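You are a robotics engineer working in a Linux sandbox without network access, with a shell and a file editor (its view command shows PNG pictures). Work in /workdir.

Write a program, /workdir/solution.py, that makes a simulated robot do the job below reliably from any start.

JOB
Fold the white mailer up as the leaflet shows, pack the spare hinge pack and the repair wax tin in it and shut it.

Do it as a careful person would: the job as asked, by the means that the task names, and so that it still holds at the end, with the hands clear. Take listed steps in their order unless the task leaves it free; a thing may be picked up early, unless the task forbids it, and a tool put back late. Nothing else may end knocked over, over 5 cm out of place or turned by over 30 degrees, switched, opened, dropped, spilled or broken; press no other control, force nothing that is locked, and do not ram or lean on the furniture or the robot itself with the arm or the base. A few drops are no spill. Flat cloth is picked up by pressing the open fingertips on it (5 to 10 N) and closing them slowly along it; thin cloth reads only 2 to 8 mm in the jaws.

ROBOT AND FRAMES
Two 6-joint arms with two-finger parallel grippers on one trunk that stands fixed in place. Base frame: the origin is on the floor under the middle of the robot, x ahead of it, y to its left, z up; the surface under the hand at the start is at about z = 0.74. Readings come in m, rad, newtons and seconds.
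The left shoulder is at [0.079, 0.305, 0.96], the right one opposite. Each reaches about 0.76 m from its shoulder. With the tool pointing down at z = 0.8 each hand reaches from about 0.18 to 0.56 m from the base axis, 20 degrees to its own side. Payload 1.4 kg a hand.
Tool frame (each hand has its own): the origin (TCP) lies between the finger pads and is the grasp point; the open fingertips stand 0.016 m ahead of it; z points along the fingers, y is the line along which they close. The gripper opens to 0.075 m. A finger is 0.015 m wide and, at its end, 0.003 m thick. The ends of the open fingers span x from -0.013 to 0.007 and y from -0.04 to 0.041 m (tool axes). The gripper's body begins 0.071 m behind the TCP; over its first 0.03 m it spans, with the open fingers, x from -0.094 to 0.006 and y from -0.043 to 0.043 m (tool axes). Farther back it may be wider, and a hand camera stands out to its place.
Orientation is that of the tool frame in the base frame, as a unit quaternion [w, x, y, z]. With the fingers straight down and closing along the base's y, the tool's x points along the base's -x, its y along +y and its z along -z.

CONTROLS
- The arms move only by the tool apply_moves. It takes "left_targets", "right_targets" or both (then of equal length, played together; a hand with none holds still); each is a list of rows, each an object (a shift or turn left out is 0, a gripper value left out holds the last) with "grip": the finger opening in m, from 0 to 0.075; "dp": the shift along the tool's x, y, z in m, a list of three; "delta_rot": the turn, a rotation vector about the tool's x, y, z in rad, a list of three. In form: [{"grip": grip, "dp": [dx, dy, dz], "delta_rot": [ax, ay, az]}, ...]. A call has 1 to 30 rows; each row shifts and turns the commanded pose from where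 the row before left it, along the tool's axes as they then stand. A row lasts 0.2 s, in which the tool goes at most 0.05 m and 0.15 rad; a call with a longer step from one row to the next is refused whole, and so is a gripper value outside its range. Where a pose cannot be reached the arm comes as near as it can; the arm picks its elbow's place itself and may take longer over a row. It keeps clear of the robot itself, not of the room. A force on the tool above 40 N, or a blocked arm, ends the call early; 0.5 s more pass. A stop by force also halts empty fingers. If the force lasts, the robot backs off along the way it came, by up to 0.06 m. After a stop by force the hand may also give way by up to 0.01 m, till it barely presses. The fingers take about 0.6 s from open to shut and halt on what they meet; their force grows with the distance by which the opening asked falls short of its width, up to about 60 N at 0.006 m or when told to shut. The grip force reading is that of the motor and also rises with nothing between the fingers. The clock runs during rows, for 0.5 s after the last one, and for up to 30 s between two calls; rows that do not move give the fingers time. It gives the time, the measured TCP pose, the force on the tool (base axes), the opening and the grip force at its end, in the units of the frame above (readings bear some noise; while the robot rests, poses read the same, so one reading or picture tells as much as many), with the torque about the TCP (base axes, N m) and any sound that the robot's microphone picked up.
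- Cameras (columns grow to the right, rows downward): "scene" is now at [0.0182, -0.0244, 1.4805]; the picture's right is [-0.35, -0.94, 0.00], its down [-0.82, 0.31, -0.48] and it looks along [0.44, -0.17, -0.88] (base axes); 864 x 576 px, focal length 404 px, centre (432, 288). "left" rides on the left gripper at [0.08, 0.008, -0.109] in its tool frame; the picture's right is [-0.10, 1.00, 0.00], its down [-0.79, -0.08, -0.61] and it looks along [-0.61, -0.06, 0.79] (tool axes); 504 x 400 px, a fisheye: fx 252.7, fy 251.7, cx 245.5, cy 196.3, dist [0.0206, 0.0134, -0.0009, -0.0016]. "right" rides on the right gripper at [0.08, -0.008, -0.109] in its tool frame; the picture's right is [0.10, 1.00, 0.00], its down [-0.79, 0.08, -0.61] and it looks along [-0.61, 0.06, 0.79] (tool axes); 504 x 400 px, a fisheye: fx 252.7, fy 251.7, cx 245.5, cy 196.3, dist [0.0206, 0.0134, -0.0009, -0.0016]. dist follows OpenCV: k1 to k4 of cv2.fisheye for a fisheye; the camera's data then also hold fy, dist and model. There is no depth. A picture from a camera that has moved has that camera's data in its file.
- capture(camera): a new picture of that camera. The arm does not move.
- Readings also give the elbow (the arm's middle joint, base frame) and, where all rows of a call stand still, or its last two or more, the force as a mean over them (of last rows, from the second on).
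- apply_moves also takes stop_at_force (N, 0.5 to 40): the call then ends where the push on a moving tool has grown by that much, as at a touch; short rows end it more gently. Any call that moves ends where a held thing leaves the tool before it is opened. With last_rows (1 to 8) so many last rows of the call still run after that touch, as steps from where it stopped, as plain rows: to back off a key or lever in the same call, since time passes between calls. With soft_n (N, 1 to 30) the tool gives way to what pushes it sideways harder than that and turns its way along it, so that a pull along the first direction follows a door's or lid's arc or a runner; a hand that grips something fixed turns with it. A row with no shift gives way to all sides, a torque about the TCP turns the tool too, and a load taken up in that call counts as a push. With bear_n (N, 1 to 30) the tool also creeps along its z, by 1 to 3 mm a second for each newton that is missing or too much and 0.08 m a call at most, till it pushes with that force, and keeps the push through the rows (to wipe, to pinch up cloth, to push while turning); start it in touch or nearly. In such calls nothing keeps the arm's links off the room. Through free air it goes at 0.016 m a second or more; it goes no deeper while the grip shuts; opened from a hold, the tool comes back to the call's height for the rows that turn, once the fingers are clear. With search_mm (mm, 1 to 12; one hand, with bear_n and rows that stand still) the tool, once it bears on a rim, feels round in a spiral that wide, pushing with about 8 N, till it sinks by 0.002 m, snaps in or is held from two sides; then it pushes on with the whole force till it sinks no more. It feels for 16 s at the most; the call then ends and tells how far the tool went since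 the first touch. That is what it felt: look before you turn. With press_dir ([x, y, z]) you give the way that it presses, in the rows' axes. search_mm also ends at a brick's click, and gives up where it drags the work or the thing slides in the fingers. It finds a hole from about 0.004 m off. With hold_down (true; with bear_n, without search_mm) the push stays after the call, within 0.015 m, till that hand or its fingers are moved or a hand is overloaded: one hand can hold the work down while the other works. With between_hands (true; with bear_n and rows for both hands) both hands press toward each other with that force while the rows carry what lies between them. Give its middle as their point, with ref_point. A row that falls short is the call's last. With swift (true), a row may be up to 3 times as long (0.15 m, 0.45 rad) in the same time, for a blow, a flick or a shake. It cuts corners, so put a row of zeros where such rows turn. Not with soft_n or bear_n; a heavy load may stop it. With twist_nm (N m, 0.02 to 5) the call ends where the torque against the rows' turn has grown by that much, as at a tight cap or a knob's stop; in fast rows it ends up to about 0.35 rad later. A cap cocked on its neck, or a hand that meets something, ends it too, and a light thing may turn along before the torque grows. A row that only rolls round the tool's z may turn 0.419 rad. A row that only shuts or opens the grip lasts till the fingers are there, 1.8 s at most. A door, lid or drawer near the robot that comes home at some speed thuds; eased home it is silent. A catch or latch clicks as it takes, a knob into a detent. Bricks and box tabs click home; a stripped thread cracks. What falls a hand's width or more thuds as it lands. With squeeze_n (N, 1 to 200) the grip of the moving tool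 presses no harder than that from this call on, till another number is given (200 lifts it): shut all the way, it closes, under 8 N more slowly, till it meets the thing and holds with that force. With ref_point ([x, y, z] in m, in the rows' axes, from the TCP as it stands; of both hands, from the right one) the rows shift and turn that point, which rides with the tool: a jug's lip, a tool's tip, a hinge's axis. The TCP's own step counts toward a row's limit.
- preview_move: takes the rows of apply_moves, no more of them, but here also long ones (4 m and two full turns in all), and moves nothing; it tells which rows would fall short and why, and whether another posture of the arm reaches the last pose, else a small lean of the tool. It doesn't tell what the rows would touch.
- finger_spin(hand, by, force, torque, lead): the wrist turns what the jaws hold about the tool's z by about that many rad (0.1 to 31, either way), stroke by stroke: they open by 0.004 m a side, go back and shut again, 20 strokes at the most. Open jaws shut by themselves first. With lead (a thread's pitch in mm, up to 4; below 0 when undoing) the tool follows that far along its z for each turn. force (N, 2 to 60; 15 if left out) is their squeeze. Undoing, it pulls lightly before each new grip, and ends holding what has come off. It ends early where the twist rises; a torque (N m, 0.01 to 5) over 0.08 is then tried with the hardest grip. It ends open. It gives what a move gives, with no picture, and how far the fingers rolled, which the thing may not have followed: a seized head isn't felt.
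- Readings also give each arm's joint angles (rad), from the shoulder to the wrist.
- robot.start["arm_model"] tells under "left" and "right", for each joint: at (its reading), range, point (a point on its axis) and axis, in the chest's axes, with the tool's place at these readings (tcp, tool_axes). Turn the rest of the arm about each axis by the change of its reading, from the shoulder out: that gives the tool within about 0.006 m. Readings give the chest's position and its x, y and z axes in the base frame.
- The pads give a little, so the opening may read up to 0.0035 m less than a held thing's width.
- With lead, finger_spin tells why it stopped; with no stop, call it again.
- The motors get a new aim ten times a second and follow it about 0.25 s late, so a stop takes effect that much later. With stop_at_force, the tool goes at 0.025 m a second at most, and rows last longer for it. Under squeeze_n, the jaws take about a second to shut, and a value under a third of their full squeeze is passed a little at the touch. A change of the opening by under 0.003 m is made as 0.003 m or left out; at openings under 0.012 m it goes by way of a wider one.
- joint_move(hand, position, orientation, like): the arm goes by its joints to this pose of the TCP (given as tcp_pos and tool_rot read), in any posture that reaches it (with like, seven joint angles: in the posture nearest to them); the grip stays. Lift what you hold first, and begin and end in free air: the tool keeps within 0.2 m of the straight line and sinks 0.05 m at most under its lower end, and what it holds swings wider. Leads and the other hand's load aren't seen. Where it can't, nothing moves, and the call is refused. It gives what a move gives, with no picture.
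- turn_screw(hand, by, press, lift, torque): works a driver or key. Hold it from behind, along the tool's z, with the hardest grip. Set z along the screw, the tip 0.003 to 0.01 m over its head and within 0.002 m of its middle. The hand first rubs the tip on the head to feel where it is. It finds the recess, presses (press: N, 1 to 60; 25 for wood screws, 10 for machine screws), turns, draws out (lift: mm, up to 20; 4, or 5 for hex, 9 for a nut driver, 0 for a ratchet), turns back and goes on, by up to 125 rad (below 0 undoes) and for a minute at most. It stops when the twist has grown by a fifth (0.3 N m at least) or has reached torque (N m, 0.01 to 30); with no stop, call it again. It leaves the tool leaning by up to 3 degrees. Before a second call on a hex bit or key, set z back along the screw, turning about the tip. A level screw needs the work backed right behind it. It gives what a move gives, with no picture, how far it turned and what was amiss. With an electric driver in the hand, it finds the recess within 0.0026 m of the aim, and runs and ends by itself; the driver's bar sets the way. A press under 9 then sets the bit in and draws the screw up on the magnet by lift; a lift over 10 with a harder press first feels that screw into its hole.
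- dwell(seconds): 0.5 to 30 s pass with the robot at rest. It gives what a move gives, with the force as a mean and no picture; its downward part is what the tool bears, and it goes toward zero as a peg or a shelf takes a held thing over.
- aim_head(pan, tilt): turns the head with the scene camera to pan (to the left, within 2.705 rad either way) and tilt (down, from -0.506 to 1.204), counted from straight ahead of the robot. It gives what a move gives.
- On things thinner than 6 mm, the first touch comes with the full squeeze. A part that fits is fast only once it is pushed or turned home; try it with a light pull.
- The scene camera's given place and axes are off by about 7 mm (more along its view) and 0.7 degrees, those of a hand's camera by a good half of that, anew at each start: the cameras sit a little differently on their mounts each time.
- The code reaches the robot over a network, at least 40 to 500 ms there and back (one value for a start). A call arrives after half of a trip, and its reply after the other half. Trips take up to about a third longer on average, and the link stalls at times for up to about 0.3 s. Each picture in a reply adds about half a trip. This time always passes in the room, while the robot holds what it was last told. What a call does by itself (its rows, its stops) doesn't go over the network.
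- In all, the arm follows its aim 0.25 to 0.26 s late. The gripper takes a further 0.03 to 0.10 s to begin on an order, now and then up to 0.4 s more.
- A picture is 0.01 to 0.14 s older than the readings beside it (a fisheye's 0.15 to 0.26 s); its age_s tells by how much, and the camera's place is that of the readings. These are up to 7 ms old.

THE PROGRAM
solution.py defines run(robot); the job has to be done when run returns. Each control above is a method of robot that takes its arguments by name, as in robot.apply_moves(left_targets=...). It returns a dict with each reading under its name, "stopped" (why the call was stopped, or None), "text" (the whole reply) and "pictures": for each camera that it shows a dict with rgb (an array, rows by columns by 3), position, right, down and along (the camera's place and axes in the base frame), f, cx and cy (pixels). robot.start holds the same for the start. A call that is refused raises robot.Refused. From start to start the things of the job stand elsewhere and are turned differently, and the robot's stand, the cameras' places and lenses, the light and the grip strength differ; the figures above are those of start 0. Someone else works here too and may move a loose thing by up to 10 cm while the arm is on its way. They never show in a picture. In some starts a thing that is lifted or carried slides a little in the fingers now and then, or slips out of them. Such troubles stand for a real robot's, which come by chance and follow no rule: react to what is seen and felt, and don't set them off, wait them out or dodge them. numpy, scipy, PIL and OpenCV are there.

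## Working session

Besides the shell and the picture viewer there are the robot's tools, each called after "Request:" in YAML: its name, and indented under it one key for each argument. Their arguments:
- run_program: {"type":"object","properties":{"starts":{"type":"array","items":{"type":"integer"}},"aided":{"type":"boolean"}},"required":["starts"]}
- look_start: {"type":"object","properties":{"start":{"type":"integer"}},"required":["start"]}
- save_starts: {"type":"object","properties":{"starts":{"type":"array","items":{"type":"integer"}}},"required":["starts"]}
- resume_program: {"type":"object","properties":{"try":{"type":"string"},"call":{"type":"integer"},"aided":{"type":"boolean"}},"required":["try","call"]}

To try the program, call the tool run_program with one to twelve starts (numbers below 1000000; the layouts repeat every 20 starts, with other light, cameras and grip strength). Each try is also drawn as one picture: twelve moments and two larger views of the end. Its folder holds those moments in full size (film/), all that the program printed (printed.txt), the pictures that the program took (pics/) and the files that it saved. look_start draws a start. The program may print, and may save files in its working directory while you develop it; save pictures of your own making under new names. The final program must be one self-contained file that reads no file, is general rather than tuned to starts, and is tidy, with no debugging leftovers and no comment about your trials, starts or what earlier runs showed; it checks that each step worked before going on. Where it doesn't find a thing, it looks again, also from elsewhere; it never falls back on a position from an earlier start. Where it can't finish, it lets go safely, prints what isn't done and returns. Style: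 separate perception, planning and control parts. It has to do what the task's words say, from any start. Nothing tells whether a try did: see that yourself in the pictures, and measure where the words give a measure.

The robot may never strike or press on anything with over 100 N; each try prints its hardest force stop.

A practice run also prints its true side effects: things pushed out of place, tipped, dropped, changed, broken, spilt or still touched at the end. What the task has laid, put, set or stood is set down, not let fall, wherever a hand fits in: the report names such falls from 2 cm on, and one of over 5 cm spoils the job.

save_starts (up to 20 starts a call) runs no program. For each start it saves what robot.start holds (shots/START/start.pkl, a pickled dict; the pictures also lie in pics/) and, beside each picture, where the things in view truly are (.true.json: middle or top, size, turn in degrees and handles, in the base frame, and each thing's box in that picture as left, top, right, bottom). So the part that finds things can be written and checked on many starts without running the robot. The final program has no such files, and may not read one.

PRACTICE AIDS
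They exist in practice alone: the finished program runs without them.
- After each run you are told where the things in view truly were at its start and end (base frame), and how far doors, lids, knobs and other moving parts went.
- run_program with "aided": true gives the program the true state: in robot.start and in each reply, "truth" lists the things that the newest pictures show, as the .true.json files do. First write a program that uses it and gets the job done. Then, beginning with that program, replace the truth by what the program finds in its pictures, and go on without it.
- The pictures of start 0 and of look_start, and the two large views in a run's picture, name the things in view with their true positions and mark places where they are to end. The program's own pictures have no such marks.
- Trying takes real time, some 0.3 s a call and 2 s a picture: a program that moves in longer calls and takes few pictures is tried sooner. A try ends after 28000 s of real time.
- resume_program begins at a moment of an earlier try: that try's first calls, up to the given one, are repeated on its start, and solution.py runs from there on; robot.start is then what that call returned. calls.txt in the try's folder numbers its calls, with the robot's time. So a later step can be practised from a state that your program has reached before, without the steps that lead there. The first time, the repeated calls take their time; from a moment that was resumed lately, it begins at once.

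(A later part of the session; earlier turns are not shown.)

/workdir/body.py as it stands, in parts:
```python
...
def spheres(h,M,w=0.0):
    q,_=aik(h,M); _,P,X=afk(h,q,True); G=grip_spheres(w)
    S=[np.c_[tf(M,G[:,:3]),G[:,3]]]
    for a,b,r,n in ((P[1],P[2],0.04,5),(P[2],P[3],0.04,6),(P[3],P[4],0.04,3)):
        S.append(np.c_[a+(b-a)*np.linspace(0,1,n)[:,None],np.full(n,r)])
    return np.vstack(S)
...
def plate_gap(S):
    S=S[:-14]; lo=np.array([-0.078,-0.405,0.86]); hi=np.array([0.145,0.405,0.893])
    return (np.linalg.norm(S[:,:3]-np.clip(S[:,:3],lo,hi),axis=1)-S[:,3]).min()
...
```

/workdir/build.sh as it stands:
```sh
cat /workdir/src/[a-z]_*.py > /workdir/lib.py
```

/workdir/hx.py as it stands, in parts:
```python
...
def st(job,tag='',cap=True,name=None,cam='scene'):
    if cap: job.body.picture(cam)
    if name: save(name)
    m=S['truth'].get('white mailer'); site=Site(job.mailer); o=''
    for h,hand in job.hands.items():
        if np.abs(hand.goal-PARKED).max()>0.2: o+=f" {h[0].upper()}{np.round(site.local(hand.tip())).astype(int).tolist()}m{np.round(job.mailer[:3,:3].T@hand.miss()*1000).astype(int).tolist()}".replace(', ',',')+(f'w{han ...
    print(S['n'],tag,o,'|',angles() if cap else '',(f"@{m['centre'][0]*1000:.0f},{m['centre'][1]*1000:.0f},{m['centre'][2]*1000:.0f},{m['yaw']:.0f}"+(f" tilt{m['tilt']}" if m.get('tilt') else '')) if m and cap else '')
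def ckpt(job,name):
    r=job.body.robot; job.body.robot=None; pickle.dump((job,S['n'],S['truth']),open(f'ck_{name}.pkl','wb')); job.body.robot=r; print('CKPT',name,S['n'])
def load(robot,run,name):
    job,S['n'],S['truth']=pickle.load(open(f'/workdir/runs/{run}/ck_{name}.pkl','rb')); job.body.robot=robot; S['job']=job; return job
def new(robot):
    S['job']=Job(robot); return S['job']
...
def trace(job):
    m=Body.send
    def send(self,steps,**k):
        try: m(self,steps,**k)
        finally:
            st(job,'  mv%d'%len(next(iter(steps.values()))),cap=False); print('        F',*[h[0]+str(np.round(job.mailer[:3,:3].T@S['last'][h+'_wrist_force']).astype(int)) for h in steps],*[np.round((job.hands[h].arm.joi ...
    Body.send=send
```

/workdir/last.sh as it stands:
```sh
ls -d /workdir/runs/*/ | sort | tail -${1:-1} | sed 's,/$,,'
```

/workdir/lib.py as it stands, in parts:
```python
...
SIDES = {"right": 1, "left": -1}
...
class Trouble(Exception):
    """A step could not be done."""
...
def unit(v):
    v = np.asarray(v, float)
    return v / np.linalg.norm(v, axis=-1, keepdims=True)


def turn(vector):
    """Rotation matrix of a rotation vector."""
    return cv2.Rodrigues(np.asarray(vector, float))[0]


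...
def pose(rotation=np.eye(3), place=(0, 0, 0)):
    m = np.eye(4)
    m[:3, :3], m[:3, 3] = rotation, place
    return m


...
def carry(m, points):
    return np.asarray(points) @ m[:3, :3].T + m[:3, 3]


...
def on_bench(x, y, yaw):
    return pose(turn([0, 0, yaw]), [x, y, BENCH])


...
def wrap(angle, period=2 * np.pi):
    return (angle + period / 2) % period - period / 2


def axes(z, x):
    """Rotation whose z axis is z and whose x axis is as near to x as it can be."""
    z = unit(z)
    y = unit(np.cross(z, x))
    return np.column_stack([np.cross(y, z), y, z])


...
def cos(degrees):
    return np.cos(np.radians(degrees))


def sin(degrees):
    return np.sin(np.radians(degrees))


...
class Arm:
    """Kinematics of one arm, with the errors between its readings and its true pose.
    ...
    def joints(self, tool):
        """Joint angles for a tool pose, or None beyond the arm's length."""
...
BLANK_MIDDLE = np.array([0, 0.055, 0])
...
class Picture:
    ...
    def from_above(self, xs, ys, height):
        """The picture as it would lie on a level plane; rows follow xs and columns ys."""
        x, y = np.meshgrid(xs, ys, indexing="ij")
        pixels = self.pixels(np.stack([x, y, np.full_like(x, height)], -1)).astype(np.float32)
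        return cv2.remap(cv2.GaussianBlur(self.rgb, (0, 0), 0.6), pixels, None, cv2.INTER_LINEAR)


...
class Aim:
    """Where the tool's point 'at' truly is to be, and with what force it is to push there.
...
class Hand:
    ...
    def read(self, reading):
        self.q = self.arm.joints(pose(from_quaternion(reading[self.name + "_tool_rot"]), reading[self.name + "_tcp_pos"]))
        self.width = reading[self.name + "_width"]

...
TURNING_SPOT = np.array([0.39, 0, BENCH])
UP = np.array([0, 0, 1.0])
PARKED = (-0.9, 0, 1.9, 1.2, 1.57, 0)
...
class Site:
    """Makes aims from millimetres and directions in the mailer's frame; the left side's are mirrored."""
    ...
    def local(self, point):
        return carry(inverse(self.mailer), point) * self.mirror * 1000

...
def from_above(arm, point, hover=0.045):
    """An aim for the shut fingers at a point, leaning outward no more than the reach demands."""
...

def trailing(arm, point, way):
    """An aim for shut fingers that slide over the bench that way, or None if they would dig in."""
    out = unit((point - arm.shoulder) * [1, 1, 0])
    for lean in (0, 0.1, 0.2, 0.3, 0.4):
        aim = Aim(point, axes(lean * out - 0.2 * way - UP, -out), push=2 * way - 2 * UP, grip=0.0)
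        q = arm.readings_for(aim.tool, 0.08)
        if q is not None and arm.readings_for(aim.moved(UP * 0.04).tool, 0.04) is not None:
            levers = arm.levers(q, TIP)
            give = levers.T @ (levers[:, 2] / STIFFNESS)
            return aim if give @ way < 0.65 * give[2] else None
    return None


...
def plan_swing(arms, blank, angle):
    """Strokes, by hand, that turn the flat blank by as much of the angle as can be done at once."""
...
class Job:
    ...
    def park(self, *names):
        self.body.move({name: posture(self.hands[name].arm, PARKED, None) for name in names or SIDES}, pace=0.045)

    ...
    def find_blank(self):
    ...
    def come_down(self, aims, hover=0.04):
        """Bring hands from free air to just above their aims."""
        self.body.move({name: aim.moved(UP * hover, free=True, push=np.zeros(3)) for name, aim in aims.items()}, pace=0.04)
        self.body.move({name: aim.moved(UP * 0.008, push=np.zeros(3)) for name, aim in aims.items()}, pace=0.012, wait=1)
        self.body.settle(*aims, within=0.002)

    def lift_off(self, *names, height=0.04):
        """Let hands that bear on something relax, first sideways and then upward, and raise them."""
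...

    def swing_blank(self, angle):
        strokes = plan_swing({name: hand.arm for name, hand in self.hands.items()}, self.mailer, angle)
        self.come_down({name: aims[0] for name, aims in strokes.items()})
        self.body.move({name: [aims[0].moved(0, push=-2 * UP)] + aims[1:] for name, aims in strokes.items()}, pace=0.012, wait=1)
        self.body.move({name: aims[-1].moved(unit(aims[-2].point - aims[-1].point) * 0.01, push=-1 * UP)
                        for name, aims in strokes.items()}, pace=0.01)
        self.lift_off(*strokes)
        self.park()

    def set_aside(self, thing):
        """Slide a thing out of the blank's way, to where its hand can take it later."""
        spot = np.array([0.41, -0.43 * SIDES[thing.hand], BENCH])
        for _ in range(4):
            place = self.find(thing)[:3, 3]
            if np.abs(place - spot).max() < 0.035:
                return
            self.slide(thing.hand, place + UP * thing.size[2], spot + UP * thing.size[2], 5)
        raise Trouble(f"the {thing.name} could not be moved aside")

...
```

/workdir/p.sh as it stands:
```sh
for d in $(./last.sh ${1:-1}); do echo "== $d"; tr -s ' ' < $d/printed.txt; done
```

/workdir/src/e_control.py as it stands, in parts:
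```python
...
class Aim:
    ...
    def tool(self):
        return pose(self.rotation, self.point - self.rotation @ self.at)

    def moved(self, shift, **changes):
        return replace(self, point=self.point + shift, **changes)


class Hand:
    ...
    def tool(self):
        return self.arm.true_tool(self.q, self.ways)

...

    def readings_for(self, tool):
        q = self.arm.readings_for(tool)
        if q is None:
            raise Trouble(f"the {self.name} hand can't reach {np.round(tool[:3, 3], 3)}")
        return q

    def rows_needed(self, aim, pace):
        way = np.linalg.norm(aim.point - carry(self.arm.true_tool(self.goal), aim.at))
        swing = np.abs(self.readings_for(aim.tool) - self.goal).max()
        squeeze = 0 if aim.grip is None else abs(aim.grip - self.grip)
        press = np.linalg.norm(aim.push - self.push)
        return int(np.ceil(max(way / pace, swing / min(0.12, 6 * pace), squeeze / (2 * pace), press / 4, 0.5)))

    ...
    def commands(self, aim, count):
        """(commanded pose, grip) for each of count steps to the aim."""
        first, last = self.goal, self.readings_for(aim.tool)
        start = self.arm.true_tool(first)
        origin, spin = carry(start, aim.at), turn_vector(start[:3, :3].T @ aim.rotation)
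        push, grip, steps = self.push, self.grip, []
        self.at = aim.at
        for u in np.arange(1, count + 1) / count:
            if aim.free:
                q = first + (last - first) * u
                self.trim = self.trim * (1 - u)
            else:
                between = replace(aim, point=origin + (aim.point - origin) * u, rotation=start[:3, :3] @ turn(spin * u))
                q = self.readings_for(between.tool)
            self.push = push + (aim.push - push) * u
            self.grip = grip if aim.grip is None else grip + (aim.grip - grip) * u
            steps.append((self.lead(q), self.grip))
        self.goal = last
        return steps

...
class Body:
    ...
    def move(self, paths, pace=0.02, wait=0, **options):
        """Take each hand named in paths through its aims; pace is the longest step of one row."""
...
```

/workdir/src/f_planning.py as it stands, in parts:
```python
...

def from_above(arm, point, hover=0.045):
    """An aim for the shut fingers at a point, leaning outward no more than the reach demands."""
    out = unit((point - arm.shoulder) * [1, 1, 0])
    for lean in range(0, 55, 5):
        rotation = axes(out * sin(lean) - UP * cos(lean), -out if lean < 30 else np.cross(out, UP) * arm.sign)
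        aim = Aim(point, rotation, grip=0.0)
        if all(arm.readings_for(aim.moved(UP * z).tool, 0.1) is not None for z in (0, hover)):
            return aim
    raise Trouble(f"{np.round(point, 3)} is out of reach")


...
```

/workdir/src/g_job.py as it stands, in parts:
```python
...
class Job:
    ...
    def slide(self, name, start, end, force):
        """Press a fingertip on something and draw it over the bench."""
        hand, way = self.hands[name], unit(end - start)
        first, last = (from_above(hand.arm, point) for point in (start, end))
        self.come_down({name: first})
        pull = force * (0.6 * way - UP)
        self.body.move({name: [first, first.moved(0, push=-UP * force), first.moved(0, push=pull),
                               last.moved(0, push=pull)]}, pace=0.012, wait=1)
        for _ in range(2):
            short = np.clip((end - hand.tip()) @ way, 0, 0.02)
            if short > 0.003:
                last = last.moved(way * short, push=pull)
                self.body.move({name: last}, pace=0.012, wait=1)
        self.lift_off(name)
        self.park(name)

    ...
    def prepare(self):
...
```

Request:
resume_program:
  try: "020_start10"
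  call: 58
  aided: true

```text
start 10: the program ran to its end; ended at 316 s after 86 calls; force stops 0; side effects: none; picture: runs/021_start10/film.png
truly, at the start (base frame, m): white mailer middle [0.377, -0.113, 0.741], turned -81.0 degrees; spare hinge pack middle [0.267, 0.236, 0.75], turned -94.0 degrees; white mailer inside top [0.381, -0.112, 0.743], turned -81.0 degrees; repair wax tin middle [0.395, -0.543, 0.749], turned -162.0 degrees; white mailer right inner wall middle [0.411, -0.322, 0.741], turned to 0.0 degrees (shut 90.0, open 0.0); white mailer right front ear middle [0.302, -0.262, 0.741], turned to -0.0 degrees (shut 90.0, open 0.0); white mailer right wall top middle [0.405, -0.288, 0.741], turned to 0.0 degrees (shut 90.0, open 0.0); white mailer right outer wall middle [0.399, -0.252, 0.741], turned to 0.0 degrees (shut 90.0, open 0.0); white mailer right back ear middle [0.495, -0.231, 0.741], turned to 0.0 degrees (shut 90.0, open 0.0); white mailer front wall middle [0.279, -0.129, 0.741], turned to 0.0 degrees (shut 90.0, open 0.0); white mailer back wall middle [0.475, -0.097, 0.741], turned to -0.0 degrees (shut 90.0, open 0.0); white mailer right lid wing middle [0.591, -0.201, 0.741], turned to 0.0 degrees (shut 90.0, open 0.0); white mailer left inner wall middle [0.343, 0.097, 0.741], turned to 0.0 degrees (shut 90.0, open 0.0); white mailer left wall top middle [0.349, 0.062, 0.741], turned to 0.0 degrees (shut 90.0, open 0.0); white mailer left front ear middle [0.259, 0.005, 0.741], turned to -0.0 degrees (shut 90.0, open 0.0); white mailer lid middle [0.571, -0.082, 0.741], turned to 0.0 degrees (shut 90.0, open 0.0)
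truly, at the end (base frame, m): white mailer middle [0.245, -0.018, 0.742], turned -71.0 degrees; spare hinge pack middle [0.428, 0.434, 0.75], turned -78.0 degrees; white mailer inside top [0.249, -0.017, 0.743], turned -71.0 degrees; repair wax tin middle [0.395, -0.543, 0.749], turned -162.0 degrees; white mailer right inner wall middle [0.315, -0.218, 0.742], turned to 0.0 degrees (shut 90.0, open 0.0); white mailer left inner wall middle [0.176, 0.183, 0.741], turned to 0.0 degrees (shut 90.0, open 0.0); white mailer right front ear middle [0.197, -0.177, 0.742], turned to 0.0 degrees (shut 90.0, open 0.0); white mailer right wall top middle [0.303, -0.185, 0.742], turned to -0.0 degrees (shut 90.0, open 0.0); white mailer left wall top middle [0.188, 0.149, 0.741], turned to -0.0 degrees (shut 90.0, open 0.0); white mailer right outer wall middle [0.291, -0.151, 0.742], turned to -0.0 degrees (shut 90.0, open 0.0); white mailer left back ear middle [0.294, 0.141, 0.742], turned to 0.0 degrees (shut 90.0, open 0.0); white mailer left outer wall middle [0.199, 0.115, 0.741], turned to 0.0 degrees (shut 90.0, open 0.0); white mailer left lid wing middle [0.393, 0.161, 0.742], turned to 0.0 degrees (shut 90.0, open 0.0)
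truly, parts that move: white mailer right inner wall turns from 90 (shut) to 0 (open) degrees: 0 at the start, 0 to 0 on the way, 0 at the end; white mailer right front ear turns from 90 (shut) to 0 (open) degrees: -0 at the start, -0 to -0 on the way, 0 at the end; white mailer right wall top turns from 90 (shut) to 0 (open) degrees: 0 at the start, 0 to 0 on the way, -0 at the end; white mailer right outer wall turns from 90 (shut) to 0 (open) degrees: 0 at the start, 0 to 0 on the way, -0 at the end; white mailer right back ear turns from 90 (shut) to 0 (open) degrees: 0 at the start, 0 to 0.1 on the way, 0.1 at the end; white mailer front wall turns from 90 (shut) to 0 (open) degrees: 0 at the start, 0 to 0 on the way, 0 at the end; white mailer back wall turns from 90 (shut) to 0 (open) degrees: -0 at the start, -0 to -0 on the way, -0 at the end; white mailer right lid wing turns from 90 (shut) to 0 (open) degrees: 0 at the start, 0 to 0 on the way, 0 at the end
```

```bash
cd /workdir && sh p.sh
```

```text
== /workdir/runs/021_start10
[('left', array([-174., 200., 0.]), 5), ('right', array([213., 87., 0.]), 5)]
69 [ 0.378 -0.012 0.74 ] | @327,-12,742,-90
[('left', array([-174., 200., 0.]), 4), ('right', array([213., 87., 0.]), 4)]
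78 [ 0.368 -0.01 0.74 ] | @317,-5,742,-94
[('left', array([-173., 200., 0.]), 4), ('right', array([213., 87., 0.]), 4)]
87 [ 0.356 -0.007 0.74 ] | @307,3,742,-100
[('left', array([-172., 200., 0.]), 4), ('right', array([213., 87., 0.]), 4)]
96 [ 0.346 -0.003 0.74 ] | @297,12,742,-105
[('left', array([-213., 87., 0.]), 10), ('right', array([175., 200., 0.]), 10)]
105 [ 0.309 -0.002 0.74 ] | @260,-8,742,-82
[('left', array([-148., 149., 0.]), 6), ('right', array([173., 200., 0.]), 6)]
115 [0.294 0.001 0.74 ] | @246,-16,742,-71
[('left', array([-147., 147., 0.]), 3), ('right', array([172., 201., 0.]), 3)]
126 [0.29 0.003 0.74 ] | @244,-16,742,-69
[('left', array([-147., 147., 0.]), 3), ('right', array([171., 201., 0.]), 3)]
136 [0.29 0.003 0.74 ] | @244,-16,742,-69
[('left', array([-115., 281., 0.]), 3), ('right', array([213., 87., 0.]), 3)]
144 [ 0.292 -0.001 0.74 ] | @245,-18,742,-71
 
```

```bash
cd /workdir && cat > solution.py <<'E'
import sys; sys.path.insert(0,'/workdir')
from hx import *
@guard
def run(robot):
    job=load(robot,'020_start10','mid')
    trace(job)
    for ang in (-1,1):
        P=plan_swing({h:job.hands[h].arm for h in SIDES},job.mailer,ang); print([(h,Site(job.mailer).local(A[0].point).round(),A[0].point,A[-1].point,len(A)) for h,A in P.items()])
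        job.come_down({name: aims[0] for name, aims in P.items()})
        job.body.move({name: [aims[0].moved(0, push=-2 * UP)] for name, aims in P.items()}, pace=0.012, wait=1)
        for i in range(1,len(P['left'])):
            job.body.move({name: aims[i] for name, aims in P.items()}, pace=0.012, wait=1)
            st(job,name=f'a{i}')
        job.lift_off(*P); job.park(); job.find_blank()
E
```

```text
(no output)
```

Request:
resume_program:
  try: "020_start10"
  call: 58
  aided: true

```text
start 10: the program ran to its end; ended at 176 s after 28 calls; force stops 0; side effects: none; picture: runs/022_start10/film.png
truly, at the start (base frame, m): white mailer middle [0.377, -0.113, 0.741], turned -81.0 degrees; spare hinge pack middle [0.267, 0.236, 0.75], turned -94.0 degrees; white mailer inside top [0.381, -0.112, 0.743], turned -81.0 degrees; repair wax tin middle [0.395, -0.543, 0.749], turned -162.0 degrees; white mailer right inner wall middle [0.411, -0.322, 0.741], turned to 0.0 degrees (shut 90.0, open 0.0); white mailer right front ear middle [0.302, -0.262, 0.741], turned to -0.0 degrees (shut 90.0, open 0.0); white mailer right wall top middle [0.405, -0.288, 0.741], turned to 0.0 degrees (shut 90.0, open 0.0); white mailer right outer wall middle [0.399, -0.252, 0.741], turned to 0.0 degrees (shut 90.0, open 0.0); white mailer right back ear middle [0.495, -0.231, 0.741], turned to 0.0 degrees (shut 90.0, open 0.0); white mailer front wall middle [0.279, -0.129, 0.741], turned to 0.0 degrees (shut 90.0, open 0.0); white mailer back wall middle [0.475, -0.097, 0.741], turned to -0.0 degrees (shut 90.0, open 0.0); white mailer right lid wing middle [0.591, -0.201, 0.741], turned to 0.0 degrees (shut 90.0, open 0.0); white mailer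 left inner wall middle [0.343, 0.097, 0.741], turned to 0.0 degrees (shut 90.0, open 0.0); white mailer left wall top middle [0.349, 0.062, 0.741], turned to 0.0 degrees (shut 90.0, open 0.0); white mailer left front ear middle [0.259, 0.005, 0.741], turned to -0.0 degrees (shut 90.0, open 0.0); white mailer lid middle [0.571, -0.082, 0.741], turned to 0.0 degrees (shut 90.0, open 0.0)
truly, at the end (base frame, m): white mailer middle [0.321, -0.018, 0.742], turned -82.0 degrees; spare hinge pack middle [0.428, 0.434, 0.75], turned -78.0 degrees; white mailer inside top [0.325, -0.018, 0.743], turned -82.0 degrees; repair wax tin middle [0.395, -0.543, 0.749], turned -162.0 degrees; white mailer right lid wing middle [0.534, -0.111, 0.742], turned to 0.0 degrees (shut 90.0, open 0.0); white mailer left inner wall middle [0.292, 0.192, 0.742], turned to 0.0 degrees (shut 90.0, open 0.0); white mailer left wall top middle [0.297, 0.157, 0.742], turned to -0.0 degrees (shut 90.0, open 0.0); white mailer left back ear middle [0.399, 0.129, 0.742], turned to 0.0 degrees (shut 90.0, open 0.0); white mailer left outer wall middle [0.302, 0.121, 0.742], turned to 0.0 degrees (shut 90.0, open 0.0); white mailer right back ear middle [0.436, -0.138, 0.742], turned to 0.1 degrees (shut 90.0, open 0.0); white mailer left lid wing middle [0.5, 0.129, 0.742], turned to 0.0 degrees (shut 90.0, open 0.0); white mailer lid middle [0.516, 0.009, 0.742], turned to 0.0 degrees (shut 90.0, open 0.0); white mailer tuck flap middle [0.609, 0.022, 0.742], turned to 0.0 degrees (shut 90.0, open 0.0); white mailer left front ear middle [0.206, 0.102, 0.742], turned to 0.0 degrees (shut 90.0, open 0.0); white mailer back wall middle [0.419, -0.005, 0.742], turned to -0.0 degrees (shut 90.0,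 open 0.0); white mailer right outer wall middle [0.34, -0.158, 0.742], turned to 0.0 degrees (shut 90.0, open 0.0)
truly, parts that move: white mailer right inner wall turns from 90 (shut) to 0 (open) degrees: 0 at the start, 0 to 0 on the way, 0 at the end; white mailer right front ear turns from 90 (shut) to 0 (open) degrees: -0 at the start, -0 to -0 on the way, 0 at the end; white mailer right wall top turns from 90 (shut) to 0 (open) degrees: 0 at the start, 0 to 0 on the way, -0 at the end; white mailer right outer wall turns from 90 (shut) to 0 (open) degrees: 0 at the start, 0 to 0.1 on the way, 0 at the end; white mailer right back ear turns from 90 (shut) to 0 (open) degrees: 0 at the start, 0 to 0.1 on the way, 0.1 at the end; white mailer front wall turns from 90 (shut) to 0 (open) degrees: 0 at the start, 0 to 0 on the way, 0 at the end; white mailer back wall turns from 90 (shut) to 0 (open) degrees: -0 at the start, -0 to -0 on the way, -0 at the end; white mailer right lid wing turns from 90 (shut) to 0 (open) degrees: 0 at the start, 0 to 0 on the way, 0 at the end
```

```bash
cd /workdir && sh p.sh | grep -v '^[0-9]* mv' | head -50
```

```text
== /workdir/runs/022_start10
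[('left', array([-174., 200., 0.]), array([0.511, 0.183, 0.74 ]), array([0.566, 0.135, 0.74 ]), 5), ('right', array([213., 87., 0.]), array([ 0.462, -0.218, 0.74 ]), array([ 0.399, -0.228, 0.74 ]), 5)]
 F l[-3 -7 0] r[ 0 -5 1] [ 1 46 -64 29 12 -14] [ 5 29 -30 -22 -10 -3]
 F l[1 1 1] r[0 0 2] [ 1 31 6 -22 11 -10] [ 4 29 11 -24 -11 -4]
 F l[-2 -4 0] r[ 0 -5 1] [ -8 33 -30 -11 -23 13] [ 4 28 -25 -20 12 15]
 F l[3 7 9] r[ 0 1 11] [ -8 50 5 -17 -20 13] [ 4 41 20 -27 12 13]
 F l[1 4 1] r[1 6 1] [ 9 -14 -18 -101 -9 -5] [ 6 -9 29 54 20 17]
64 R[215,80,1]m[0,7,1] L[-169,203,1]m[-8,-12,1] | @345,-20,741,-81
 F l[ -6 -10 5] r[1 6 1] [ 13 47 -37 -60 -16 15] [ 8 -7 27 55 16 16]
66 R[216,63,1]m[0,6,1] L[-155,221,1]m[-7,-6,1] | @343,-19,742,-82
 F l[3 6 3] r[0 5 2] [ 13 -25 10 -130 -30 -1] [10 -8 29 33 16 13]
68 R[216,42,1]m[0,2,1] L[-146,226,1]m[-13,-12,1] | @334,-16,742,-86
 F l[-7 -9 5] r[1 6 2] [ 18 45 -25 -88 -35 5] [11 -9 33 48 8 18]
70 R[214,31,1]m[1,7,1] L[-134,238,1]m[-16,-9,1] | @331,-13,742,-88
 F l[ 0 0 -2] r[-1 1 -3] [ -6 -27 -33 29 -18 -12] [ -5 -29 -19 18 14 -10]
 F r[ 0 0 -2] l[-2 3 1] [ -8 -12 -24 30 -27 -14] [ 1 -13 16 19 -22 11]
[('left', array([-213., 87., 0.]), array([0.404, 0.202, 0.74 ]), array([0.357, 0.202, 0.74 ]), 4), ('right', array([173., 200., 0.]), array([ 0.534, -0.179, 0.74 ]), array([ 0.569, -0.136, 0.74 ]), 4)]
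 F l[-2 -3 0] r[ 1 -6 1] [ 3 22 -17 -33 9 -13] [ 0 30 -29 -15 15 12]
 F l[0 0 2] r[0 0 2] [ 4 26 6 -24 9 -12] [ -2 38 -7 -10 11 11]
 F l[-2 -3 2] r[ 1 -8 1] [ 3 20 -23 -21 -21 13] [ -9 40 -43 27 -19 -17]
 F l[-1 1 -2] r[ 2 -9 1] [ -8 -28 -23 20 -20 8] [ -7 31 -23 16 -16 -11]
 F l[ 0 0 -2] r[-3 6 0] [-10 -29 -22 21 -18 -14] [ -6 -33 4 -15 18 18]
 F l[2 0 9] r[ 1 -4 6] [ -8 38 17 -29 -16 -9] [ -7 49 -2 -15 11 15]
 F l[0 6 1] r[ 4 -11 3] [ 4 -8 28 43 0 9] [ 14 39 -34 -54 -17 19]
81 R[165,209,-1]m[7,-6,-1] L[-214,78,2]m[1,4,2] | @330,-14,742,-88
 F l[1 4 0] r[-2 9 1] [ 5 -10 32 33 -1 7] [ 8 -32 16 -35 -24 -2]
83 R[146,235,1]m[0,8,1] L[-214,61,3]m[2,4,3] | @327,-15,742,-86
 F l[1 5 2] r[ 5 -10 3] [ 8 -6 26 30 1 12] [ 17 46 -36 9 -21 -1]
85 R[135,245,1]m[4,8,1] L[-214,43,3]m[1,3,3] | @322,-18,742,-83
Traceback (most recent call last):
 File "/workdir/hx.py", line 42, in run
 try: f(robot)
 ~^^^^^^^
 File "solution.py", line 14, in run
 job.lift_off(*P); job.park(); job.find_blank()
 ~~~~~~~~~~~~^^^^
 File "/workdir/lib.py", line 811, in lift_off
 self.body.move(paths, pace=0.015)
 ~~~~~~~~~~~~~~^^^^^^^^^^^^^^^^^^^
 File "/workdir/lib.py", line 610, in move
 self.send({name: s + s[-1:] * wait for name, s in steps.items()}, **options)
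 ~~~~~~~~~^^^^^^^^^^^^^^^^^^^^^^^^^^^^^^^^^^^^^^^^^^^^^^^^^^^^^^^^^^^^^^^^^^^
 File "/workdir/hx.py", line 52, in send
 st(job,' mv%d'%len(next(iter(steps.values()))),cap=False); print(' F',*[h[0]+str(np.round(job.mailer[:3,:3].T@S['last'][h+'_wrist_force']).astype(int)) for h in steps],*[np.round((job.hands[h].arm.joints(job.hands[h].command)-job.hands[h].q)*1e3).astype(int) for h in steps])
 ~~~~~~~~~~~~~~~~~~~~~~~~~~~~~~~~~~~~~~~~~~~~~^~~~~~~~~~~~~~~
TypeError: unsupported operand type(s) for -: 'NoneType' and 'float'
 
```

```bash
cd /workdir && python - <<'E'
s=open('src/f_planning.py').read()
a=s.index('def trailing'); 
s=s[:a]+'''def edge_stroke(arm, blank, edge, outward, angle):
    """Aims for a fingertip on the bench that draws an edge of the flat blank round, and the turn that they give.

    The stroke never leads away from the robot: pushed that way, the soft arm digs its fingers in.
    """
    middle, way = carry(blank, BLANK_MIDDLE), np.sign(angle)
    spoke = edge - middle
    if way * np.cross(outward, spoke)[2] < 0.75 * np.linalg.norm(spoke):
        return [], 0
    pivot = middle - spoke * GYRATION ** 2 / (spoke @ spoke)
    aims, reached = [], 0
    for swept in np.r_[-way * 0.045, np.linspace(0, angle, 2 + int(abs(angle) / 0.06))]:
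        spin = turn(UP * swept)
        point, normal = pivot + spin @ (edge - pivot), spin @ outward
        heading, drift = unit(way * np.cross(UP, point - pivot)), pivot + spin @ (middle - pivot) - TURNING_SPOT
        if point[0] < 0.27 or heading @ unit((point - arm.shoulder) * [1, 1, 0]) > 0.1 or np.linalg.norm(drift) > 0.09:
            break
        try:
            aim = from_above(arm, point)
        except Trouble:
            break
        half_finger = np.abs(normal @ aim.rotation) @ [0.01, 0.003, 0]
        aims.append(aim.moved(normal * half_finger, push=2 * heading - 2 * UP))
        reached = abs(swept) if len(aims) > 1 else 0
    return aims, reached


def plan_swing(arms, blank, angle):
    """The hand and the stroke that turn the flat blank by as much of the angle as can be done at once."""
    name = "left" if angle > 0 else "right"
    edges = [((220, 63), (0, 1)), ((225, -62), (0, -1)), ((93, 288), (1, 0)), ((153.5, 222), (1, 0)),
             ((168, -104), (1, 0)), ((130, -129), (0.08, -1)), ((155, 121), (0.49, 0.87)), ((135, 159), (0.79, -0.61))]
    sites = [Site(blank, side) for side in SIDES]
    aims, reached = max((edge_stroke(arms[name], blank, site.point((*edge, 0)), site.way((*outward, 0)), angle)
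                         for edge, outward in edges for site in sites), key=lambda stroke: stroke[1])
    if not reached:
        raise Trouble("no edge of the flat mailer can be drawn round")
    return name, aims

'''
s=s.replace("UP = np.array","GYRATION = 0.157\nUP = np.array")
open('src/f_planning.py','w').write(s)
s=open('src/g_job.py').read()
a=s.index('    def swing_blank'); b=s.index('    def set_aside')
s=s[:a]+'''    def swing_blank(self, angle):
        name, aims = plan_swing({name: hand.arm for name, hand in self.hands.items()}, self.mailer, angle)
        self.come_down({name: aims[0]})
        back = unit(aims[-2].point - aims[-1].point) * 0.008
        self.body.move({name: [aims[0].moved(0, push=-2 * UP)] + aims[1:]}, pace=0.012, wait=1)
        self.body.move({name: aims[-1].moved(back, push=np.zeros(3))}, pace=0.01)
        self.lift_off(name)
        self.park(name)

'''+s[b:]
open('src/g_job.py','w').write(s)
s=open('hx.py').read()
s=s.replace("np.round((job.hands[h].arm.joints(job.hands[h].command)-job.hands[h].q)*1e3).astype(int) for h in steps","")
s=s.replace(",*[])",")")
open('hx.py','w').write(s)
E
sh build.sh; cat > /tmp/j.py <<'E'
import sys; sys.path.insert(0,'/workdir')
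from lib import *
import body
arms={h:Arm(h) for h in SIDES}
for yaw in range(-80,91,10):
    b=on_bench(*TURNING_SPOT[:2],np.radians(yaw))@pose(place=-BLANK_MIDDLE)
    try: h,A=plan_swing(arms,b,wrap(np.radians(-90-yaw+0.01)))
    except Trouble as e: print(yaw,e); continue
    pg=min(body.plate_gap(body.spheres(h,a.tool)) for a in A)
    print(yaw,h,Site(b).local(A[0].point).round().tolist()[:2],A[0].point[:2].round(2).tolist(),A[-1].point[:2].round(2).tolist(),len(A),round(pg,3),[int(np.degrees(np.arccos(-a.rotation[2,2]))+.5) for a in A])
E
python /tmp/j.py
```

```text
-80 right [219.0, 88.0] [0.46, -0.21] [0.39, -0.22] 5 0.129 [0, 0, 0, 0, 0]
-70 right [219.0, 88.0] [0.5, -0.19] [0.37, -0.23] 8 0.11 [0, 0, 0, 0, 0, 0, 0, 0]
-60 right [219.0, 88.0] [0.53, -0.17] [0.35, -0.24] 11 0.092 [0, 0, 0, 0, 0, 0, 0, 0, 0, 0, 0]
-50 right [219.0, 88.0] [0.56, -0.15] [0.34, -0.25] 14 0.076 [10, 5, 0, 0, 0, 0, 0, 0, 0, 0, 0, 0, 0, 0]
-40 right [219.0, 88.0] [0.58, -0.12] [0.34, -0.26] 16 0.081 [15, 10, 10, 5, 0, 0, 0, 0, 0, 0, 0, 0, 0, 0, 0, 0]
-30 right [219.0, 87.0] [0.6, -0.08] [0.39, -0.27] 16 0.127 [20, 20, 15, 10, 10, 5, 0, 0, 0, 0, 0, 0, 0, 0, 0, 0]
-20 right [219.0, 86.0] [0.61, -0.05] [0.44, -0.26] 16 0.173 [25, 25, 20, 20, 15, 15, 10, 5, 5, 0, 0, 0, 0, 0, 0, 0]
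-10 right [219.0, 88.0] [0.61, -0.01] [0.48, -0.25] 16 0.218 [30, 30, 25, 25, 20, 20, 15, 15, 10, 5, 5, 0, 0, 0, 0, 0]
0 right [219.0, 88.0] [0.61, 0.03] [0.52, -0.23] 16 0.26 [30, 30, 30, 30, 30, 25, 25, 20, 20, 15, 10, 10, 5, 5, 0, 0]
10 right [219.0, 88.0] [0.6, 0.07] [0.56, -0.2] 16 0.286 [30, 30, 30, 30, 30, 30, 30, 25, 25, 20, 20, 15, 15, 10, 10, 5]
20 right [219.0, 88.0] [0.58, 0.11] [0.6, -0.16] 15 0.303 [35, 30, 30, 30, 30, 30, 30, 30, 30, 30, 25, 25, 20, 20, 15]
30 right [219.0, 88.0] [0.56, 0.14] [0.62, -0.12] 15 0.283 [35, 35, 35, 30, 30, 30, 30, 30, 30, 30, 30, 30, 30, 25, 25]
40 right [219.0, 88.0] [0.54, 0.17] [0.64, -0.08] 15 0.259 [35, 35, 35, 35, 35, 35, 30, 30, 30, 30, 30, 30, 30, 30, 30]
50 right [-217.0, -85.0] [0.36, -0.26] [0.28, -0.23] 5 0.021 [0, 0, 0, 0, 0]
60 right [-217.0, -86.0] [0.4, -0.26] [0.28, -0.24] 7 0.023 [0, 0, 0, 0, 0, 0, 0]
70 right [-217.0, -86.0] [0.45, -0.25] [0.28, -0.25] 9 0.025 [0, 0, 0, 0, 0, 0, 0, 0, 0]
80 right [-217.0, -86.0] [0.49, -0.24] [0.29, -0.25] 11 0.027 [0, 0, 0, 0, 0, 0, 0, 0, 0, 0, 0]
90 right [-217.0, -86.0] [0.53, -0.22] [0.29, -0.26] 13 0.031 [0, 0, 0, 0, 0, 0, 0, 0, 0, 0, 0, 0, 0]
```

```bash
cd /workdir && python - <<'E'
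s=open('src/f_planning.py').read()
a=s.index('def from_above'); b=s.index('def edge_stroke')
s=s[:a]+'''def from_above(arm, point):
    """An aim for the shut fingers at a point, leaning outward as the reach demands, or None beyond the reach."""
    out = (point - arm.shoulder) * [1, 1, 0]
    lean, out = 230 * max(0, np.linalg.norm(out) - 0.47), unit(out)
    # At a great lean the camera must be beside the fingers, or it would meet the bench.
    aim = Aim(point, axes(out * sin(lean) - UP * cos(lean), -out if lean < 36 else np.cross(out, UP) * arm.sign), grip=0.0)
    return aim if all(arm.readings_for(aim.moved(UP * z).tool, 0.08) is not None for z in (0, 0.045)) else None


'''+s[b:]
s=s.replace('''        if point[0] < 0.27 or heading @ unit((point - arm.shoulder) * [1, 1, 0]) > 0.1 or np.linalg.norm(drift) > 0.09:
            break
        try:
            aim = from_above(arm, point)
        except Trouble:
            break
''','''        aim, out = from_above(arm, point), (point - arm.shoulder) * [1, 1, 0]
        if (aim is None or point[0] < 0.27 or np.linalg.norm(out) > 0.62 or heading @ unit(out) > 0.1
                or np.linalg.norm(drift) > 0.09):
            break
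''').replace("< 0.75 * np","< 0.7 * np")
open('src/f_planning.py','w').write(s)
s=open('src/g_job.py').read()
s=s.replace('''        self.come_down({name: first})
        pull''','''        if first is None or last is None:
            raise Trouble(f"{np.round(start, 3)} is out of reach")
        self.come_down({name: first})
        pull''')
open('src/g_job.py','w').write(s)
E
sh build.sh; python /tmp/j.py | cut -c1-90
cat > solution.py <<'E'
import sys; sys.path.insert(0,'/workdir')
from hx import *
@guard
def run(robot):
    job=new(robot)
    for f in ('slide','swing_blank','survey'):
        def wrap_(f=f,g=getattr(Job,f)):
            def h(self,*a):
                g(self,*a); st(self,f+str(np.round(a[0],2) if f=='swing_blank' else ''))
            setattr(Job,f,h)
        wrap_()
    job.prepare(); job.find_blank(); st(job); ckpt(job,'flat')
E
```

```text
-80 right [219.0, 88.0] [0.46, -0.21] [0.39, -0.22] 5 0.129 [0, 0, 0, 0, 0]
-70 right [219.0, 88.0] [0.5, -0.19] [0.37, -0.23] 8 0.11 [0, 0, 0, 0, 0, 0, 0, 0]
-60 right [219.0, 88.0] [0.53, -0.17] [0.35, -0.24] 11 0.092 [1, 0, 0, 0, 0, 0, 0, 0, 0, 0
-50 right [219.0, 88.0] [0.56, -0.15] [0.34, -0.25] 14 0.076 [9, 6, 2, 0, 0, 0, 0, 0, 0, 0
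-40 right [219.0, 88.0] [0.58, -0.12] [0.34, -0.26] 16 0.081 [17, 14, 10, 6, 2, 0, 0, 0, 0
-30 right [219.0, 87.0] [0.6, -0.08] [0.39, -0.27] 16 0.127 [23, 21, 17, 14, 10, 7, 3, 0, 
-20 right [219.0, 86.0] [0.61, -0.05] [0.44, -0.26] 16 0.173 [29, 27, 24, 21, 18, 14, 11, 
-10 right [219.0, 85.0] [0.61, -0.01] [0.48, -0.25] 16 0.218 [34, 32, 30, 27, 24, 21, 19, 
0 no edge of the flat mailer can be drawn round
10 no edge of the flat mailer can be drawn round
20 no edge of the flat mailer can be drawn round
30 no edge of the flat mailer can be drawn round
40 right [-217.0, -83.0] [0.31, -0.25] [0.28, -0.23] 3 0.02 [0, 0, 0]
50 right [-217.0, -85.0] [0.36, -0.26] [0.28, -0.23] 5 0.021 [0, 0, 0, 0, 0]
60 right [-217.0, -86.0] [0.4, -0.26] [0.28, -0.24] 7 0.023 [0, 0, 0, 0, 0, 0, 0]
70 right [-217.0, -86.0] [0.45, -0.25] [0.28, -0.25] 9 0.025 [0, 0, 0, 0, 0, 0, 0, 0, 0]
80 right [-217.0, -86.0] [0.49, -0.24] [0.29, -0.25] 11 0.027 [0, 0, 0, 0, 0, 0, 0, 0, 0, 
90 right [-217.0, -86.0] [0.53, -0.22] [0.29, -0.26] 13 0.031 [0, 0, 0, 0, 0, 0, 0, 0, 0, 
```

Request:
run_program:
  starts: [2,11]
  aided: true

```text
start 2: the program ran to its end; ended at 221 s after 117 calls; force stops 0; side effects: none; picture: runs/023_start2/film.png
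truly, at the start (base frame, m): white mailer middle [0.453, -0.042, 0.741], turned 77.0 degrees; spare hinge pack middle [0.342, 0.272, 0.75], turned 5.0 degrees; white mailer inside top [0.45, -0.042, 0.743], turned 77.0 degrees; repair wax tin middle [0.415, -0.485, 0.749], turned 168.0 degrees; white mailer lid middle [0.262, 0.001, 0.741], turned to 0.0 degrees (shut 90.0, open 0.0); white mailer right lid wing middle [0.287, 0.12, 0.741], turned to 0.0 degrees (shut 90.0, open 0.0); white mailer tuck flap middle [0.17, 0.022, 0.741], turned to -0.0 degrees (shut 90.0, open 0.0); white mailer back wall middle [0.357, -0.02, 0.741], turned to -0.0 degrees (shut 90.0, open 0.0); white mailer left back ear middle [0.328, -0.152, 0.741], turned to 0.0 degrees (shut 90.0, open 0.0); white mailer left lid wing middle [0.234, -0.117, 0.741], turned to 0.0 degrees (shut 90.0, open 0.0); white mailer right back ear middle [0.388, 0.111, 0.741], turned to 0.0 degrees (shut 90.0, open 0.0); white mailer left wall top middle [0.414, -0.215, 0.741], turned to 0.0 degrees (shut 90.0, open 0.0); white mailer left outer wall middle [0.422, -0.18, 0.741], turned to 0.0 degrees (shut 90.0, open 0.0); white mailer left inner wall middle [0.406, -0.249, 0.741], turned to 0.0 degrees (shut 90.0, open 0.0); white mailer right outer wall middle [0.485, 0.095, 0.741], turned to 0.0 degrees (shut 90.0, open 0.0); white mailer right wall top middle [0.493, 0.13, 0.741], turned to 0.0 degrees (shut 90.0, open 0.0)
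truly, at the end (base frame, m): white mailer middle [0.419, -0.062, 0.742], turned 36.0 degrees; spare hinge pack middle [0.423, 0.413, 0.75], turned 23.0 degrees; white mailer inside top [0.416, -0.058, 0.743], turned 36.0 degrees; repair wax tin middle [0.393, -0.439, 0.749], turned 172.0 degrees; white mailer left inner wall middle [0.247, -0.186, 0.742], turned to -0.0 degrees (shut 90.0, open 0.0); white mailer left front ear middle [0.366, -0.22, 0.742], turned to 0.0 degrees (shut 90.0, open 0.0); white mailer tuck flap middle [0.249, 0.174, 0.742], turned to 0.0 degrees (shut 90.0, open 0.0); white mailer left wall top middle [0.275, -0.165, 0.742], turned to -0.0 degrees (shut 90.0, open 0.0); white mailer left outer wall middle [0.304, -0.144, 0.742], turned to 0.0 degrees (shut 90.0, open 0.0); white mailer right lid wing middle [0.401, 0.17, 0.742], turned to 0.0 degrees (shut 90.0, open 0.0)
truly, parts that move: white mailer lid turns from 90 (shut) to 0 (open) degrees: 0 at the start, 0 to 0 on the way, 0 at the end; white mailer right lid wing turns from 90 (shut) to 0 (open) degrees: 0 at the start, 0 to 0 on the way, 0 at the end; white mailer tuck flap turns from 90 (shut) to 0 (open) degrees: -0 at the start, -0 to -0 on the way, 0 at the end; white mailer back wall turns from 90 (shut) to 0 (open) degrees: -0 at the start, -0 to -0 on the way, -0 at the end; white mailer left back ear turns from 90 (shut) to 0 (open) degrees: 0 at the start, 0 to 0 on the way, 0 at the end; white mailer left lid wing turns from 90 (shut) to 0 (open) degrees: 0 at the start, 0 to 0 on the way, 0 at the end; white mailer right back ear turns from 90 (shut) to 0 (open) degrees: 0 at the start, 0 to 0 on the way, 0 at the end; white mailer left wall top turns from 90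 (shut) to 0 (open) degrees: 0 at the start, 0 to 0 on the way, -0 at the end

start 11: the program ran to its end; ended at 178 s after 85 calls; force stops 0; side effects: spares box is still touched; picture: runs/023_start11/film.png
truly, at the start (base frame, m): white mailer middle [0.395, 0.06, 0.741], turned -97.0 degrees; spare hinge pack middle [0.352, 0.373, 0.75], turned -128.0 degrees; white mailer inside top [0.399, 0.06, 0.743], turned -97.0 degrees; repair wax tin middle [0.491, -0.223, 0.749], turned -63.0 degrees; white mailer left front ear middle [0.315, 0.207, 0.741], turned to -0.0 degrees (shut 90.0, open 0.0); white mailer front wall middle [0.297, 0.073, 0.741], turned to 0.0 degrees (shut 90.0, open 0.0); white mailer left outer wall middle [0.413, 0.2, 0.741], turned to 0.0 degrees (shut 90.0, open 0.0); white mailer left wall top middle [0.418, 0.236, 0.741], turned to 0.0 degrees (shut 90.0, open 0.0); white mailer left inner wall middle [0.422, 0.271, 0.741], turned to 0.0 degrees (shut 90.0, open 0.0); white mailer left back ear middle [0.509, 0.181, 0.741], turned to 0.0 degrees (shut 90.0, open 0.0); white mailer right front ear middle [0.28, -0.061, 0.741], turned to -0.0 degrees (shut 90.0, open 0.0); white mailer back wall middle [0.493, 0.048, 0.741], turned to -0.0 degrees (shut 90.0, open 0.0); white mailer right outer wall middle [0.376, -0.079, 0.741], turned to 0.0 degrees (shut 90.0, open 0.0); white mailer right inner wall middle [0.367, -0.15, 0.741], turned to 0.0 degrees (shut 90.0, open 0.0); white mailer right wall top middle [0.372, -0.115, 0.741], turned to 0.0 degrees (shut 90.0, open 0.0); white mailer right back ear middle [0.474, -0.086, 0.741], turned to 0.0 degrees (shut 90.0, open 0.0)
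truly, at the end (base frame, m): white mailer middle [0.357, -0.009, 0.741], turned -90.0 degrees; spare hinge pack middle [0.417, 0.426, 0.75], turned -125.0 degrees; white mailer inside top [0.361, -0.009, 0.743], turned -90.0 degrees; repair wax tin middle [0.402, -0.44, 0.749], turned -93.0 degrees; white mailer back wall middle [0.456, -0.009, 0.742], turned to 0.0 degrees (shut 90.0, open 0.0); white mailer lid middle [0.553, -0.009, 0.742], turned to -0.0 degrees (shut 90.0, open 0.0); white mailer right back ear middle [0.454, -0.144, 0.742], turned to 0.2 degrees (shut 90.0, open 0.0); white mailer left back ear middle [0.455, 0.126, 0.742], turned to 0.1 degrees (shut 90.0, open 0.0); white mailer right outer wall middle [0.356, -0.15, 0.742], turned to 0.0 degrees (shut 90.0, open 0.0); white mailer left outer wall middle [0.357, 0.132, 0.742], turned to 0.0 degrees (shut 90.0, open 0.0); white mailer front wall middle [0.258, -0.008, 0.742], turned to 0.0 degrees (shut 90.0, open 0.0); white mailer right wall top middle [0.356, -0.186, 0.742], turned to -0.0 degrees (shut 90.0, open 0.0); white mailer left wall top middle [0.357, 0.168, 0.742], turned to -0.0 degrees (shut 90.0, open 0.0); white mailer right lid wing middle [0.554, -0.131, 0.742], turned to 0.0 degrees (shut 90.0, open 0.0); white mailer left lid wing middle [0.555, 0.112, 0.742], turned to 0.0 degrees (shut 90.0, open 0.0); white mailer right front ear middle [0.259, -0.143, 0.742], turned to 0.0 degrees (shut 90.0, open 0.0)
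truly, parts that move: white mailer left front ear turns from 90 (shut) to 0 (open) degrees: -0 at the start, -0 to 0.1 on the way, 0.1 at the end; white mailer front wall turns from 90 (shut) to 0 (open) degrees: 0 at the start, 0 to 0 on the way, 0 at the end; white mailer left outer wall turns from 90 (shut) to 0 (open) degrees: 0 at the start, 0 to 0 on the way, 0 at the end; white mailer left wall top turns from 90 (shut) to 0 (open) degrees: 0 at the start, 0 to 0 on the way, -0 at the end; white mailer left inner wall turns from 90 (shut) to 0 (open) degrees: 0 at the start, 0 to 0 on the way, 0 at the end; white mailer left back ear turns from 90 (shut) to 0 (open) degrees: 0 at the start, 0 to 0.1 on the way, 0.1 at the end; white mailer right front ear turns from 90 (shut) to 0 (open) degrees: -0 at the start, -0 to -0 on the way, 0 at the end; white mailer back wall turns from 90 (shut) to 0 (open) degrees: -0 at the start, -0 to -0 on the way, 0 at the end
```

```bash
cd /workdir && sh p.sh 2
```

```text
== /workdir/runs/023_start11
39 survey | @395,60,741,-97
48 slide | @395,60,741,-97
58 slide | @395,60,741,-97
69 slide | @365,11,742,-97
79 swing_blank0.13 | @349,6,742,-90
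TROUBLE 85 the left hand can't reach [ 0.416 -0.01 0.799] ['run:12', 'prepare:862', 'square_blank:848', 'h:9', 'slide:818', 'lift_off:801', 'move:607', '<genexpr>:607', 'rows_needed:537']
 
== /workdir/runs/023_start2
39 survey | @453,-42,741,77
47 slide | @453,-42,741,77
58 slide | @453,-42,741,77
69 swing_blank-2.93 | @403,-46,742,57
77 slide | @440,-48,742,57
86 swing_blank-2.59 | @416,-36,742,47
96 swing_blank-2.4 | @405,-32,742,42
105 slide | @430,-67,741,41
116 swing_blank-2.3 | @419,-62,742,36
TROUBLE 117 no edge of the flat mailer can be drawn round ['run:12', 'prepare:862', 'square_blank:850', 'h:9', 'swing_blank:822']
 
```

```bash
cd /workdir && python - <<'E'
s=open('src/f_planning.py').read()
s=s.replace('''    spoke = edge - middle
    if way * np.cross(outward, spoke)[2] < 0.7 * np.linalg.norm(spoke):
        return [], 0
    pivot = middle - spoke * GYRATION ** 2 / (spoke @ spoke)
''','''    lever = np.cross(outward, edge - middle)[2]
    if way * lever < 0.1:
        return [], 0
    pivot = middle + np.cross(outward, UP) * GYRATION ** 2 / lever
''').replace("230 * max(0, np.linalg.norm(out) - 0.47)","200 * max(0, np.linalg.norm(out) - 0.45)").replace("((168, -104), (1, 0)), ((130, -129), (0.08, -1))","((168, -100), (1, 0)), ((130, -129), (0.08, -1))")
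open('src/f_planning.py','w').write(s)
s=open('src/e_control.py').read()
s=s.replace('''    def readings_for(self, tool):
        q = self.arm.readings_for(tool)
        if q is None:
            raise Trouble(f"the {self.name} hand can't reach {np.round(tool[:3, 3], 3)}")
        return q
''','''    def readings_for(self, aim):
        """Joint readings for an aim; the tool leans outward a little where the wrist is at its limit."""
        across = unit(np.cross(aim.point - self.arm.shoulder, [0, 0, 1]))
        for lean in np.arange(0, 0.25, 0.01):
            q = self.arm.readings_for(replace(aim, rotation=turn(across * lean) @ aim.rotation).tool, 0.04)
            if q is not None:
                return q
        raise Trouble(f"the {self.name} hand can't reach {np.round(aim.point, 3)}")
''').replace("self.readings_for(aim.tool)","self.readings_for(aim)").replace("self.readings_for(between.tool)","self.readings_for(between)")
open('src/e_control.py','w').write(s)
E
sh build.sh; python /tmp/j.py | cut -c1-90
```

```text
-80 right [219.0, 88.0] [0.46, -0.21] [0.39, -0.22] 5 0.129 [0, 0, 0, 0, 0]
-70 right [219.0, 88.0] [0.5, -0.19] [0.37, -0.23] 8 0.11 [0, 0, 0, 0, 0, 0, 0, 0]
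-60 right [219.0, 88.0] [0.53, -0.17] [0.35, -0.24] 11 0.092 [5, 2, 0, 0, 0, 0, 0, 0, 0, 0
-50 right [219.0, 88.0] [0.56, -0.15] [0.34, -0.25] 14 0.075 [12, 9, 6, 2, 0, 0, 0, 0, 0, 
-40 right [219.0, 87.0] [0.58, -0.12] [0.34, -0.26] 16 0.08 [18, 16, 13, 9, 6, 2, 0, 0, 0,
-30 right [219.0, 87.0] [0.6, -0.08] [0.39, -0.26] 16 0.125 [24, 22, 19, 16, 13, 10, 6, 3,
-20 right [219.0, 86.0] [0.61, -0.05] [0.43, -0.26] 16 0.171 [29, 27, 25, 22, 19, 16, 13, 
-10 right [219.0, 85.0] [0.61, -0.01] [0.48, -0.25] 16 0.215 [34, 32, 30, 28, 25, 23, 20, 
0 right [192.0, -92.0] [0.58, -0.15] [0.39, -0.2] 11 0.128 [17, 14, 10, 6, 1, 0, 0, 0, 0, 
10 right [191.0, -92.0] [0.6, -0.11] [0.42, -0.2] 11 0.163 [23, 20, 16, 12, 8, 4, 0, 0, 0,
20 right [191.0, -92.0] [0.62, -0.07] [0.45, -0.19] 11 0.192 [29, 26, 22, 18, 14, 10, 6, 2
30 right [191.0, -92.0] [0.63, -0.03] [0.48, -0.18] 11 0.225 [34, 31, 28, 24, 20, 16, 13, 
40 right [-122.0, -152.0] [0.43, -0.24] [0.28, -0.14] 9 0.039 [0, 0, 0, 0, 0, 0, 0, 0, 0]
50 right [-122.0, -153.0] [0.47, -0.23] [0.31, -0.15] 9 0.058 [0, 0, 0, 0, 0, 0, 0, 0, 0]
60 right [-122.0, -154.0] [0.51, -0.21] [0.33, -0.16] 9 0.082 [0, 0, 0, 0, 0, 0, 0, 0, 0]
70 right [-219.0, -87.0] [0.45, -0.25] [0.29, -0.22] 9 0.028 [0, 0, 0, 0, 0, 0, 0, 0, 0]
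80 right [-219.0, -87.0] [0.49, -0.24] [0.29, -0.23] 11 0.028 [0, 0, 0, 0, 0, 0, 0, 0, 0, 
90 right [-219.0, -87.0] [0.53, -0.22] [0.29, -0.23] 13 0.028 [4, 1, 0, 0, 0, 0, 0, 0, 0, 
```

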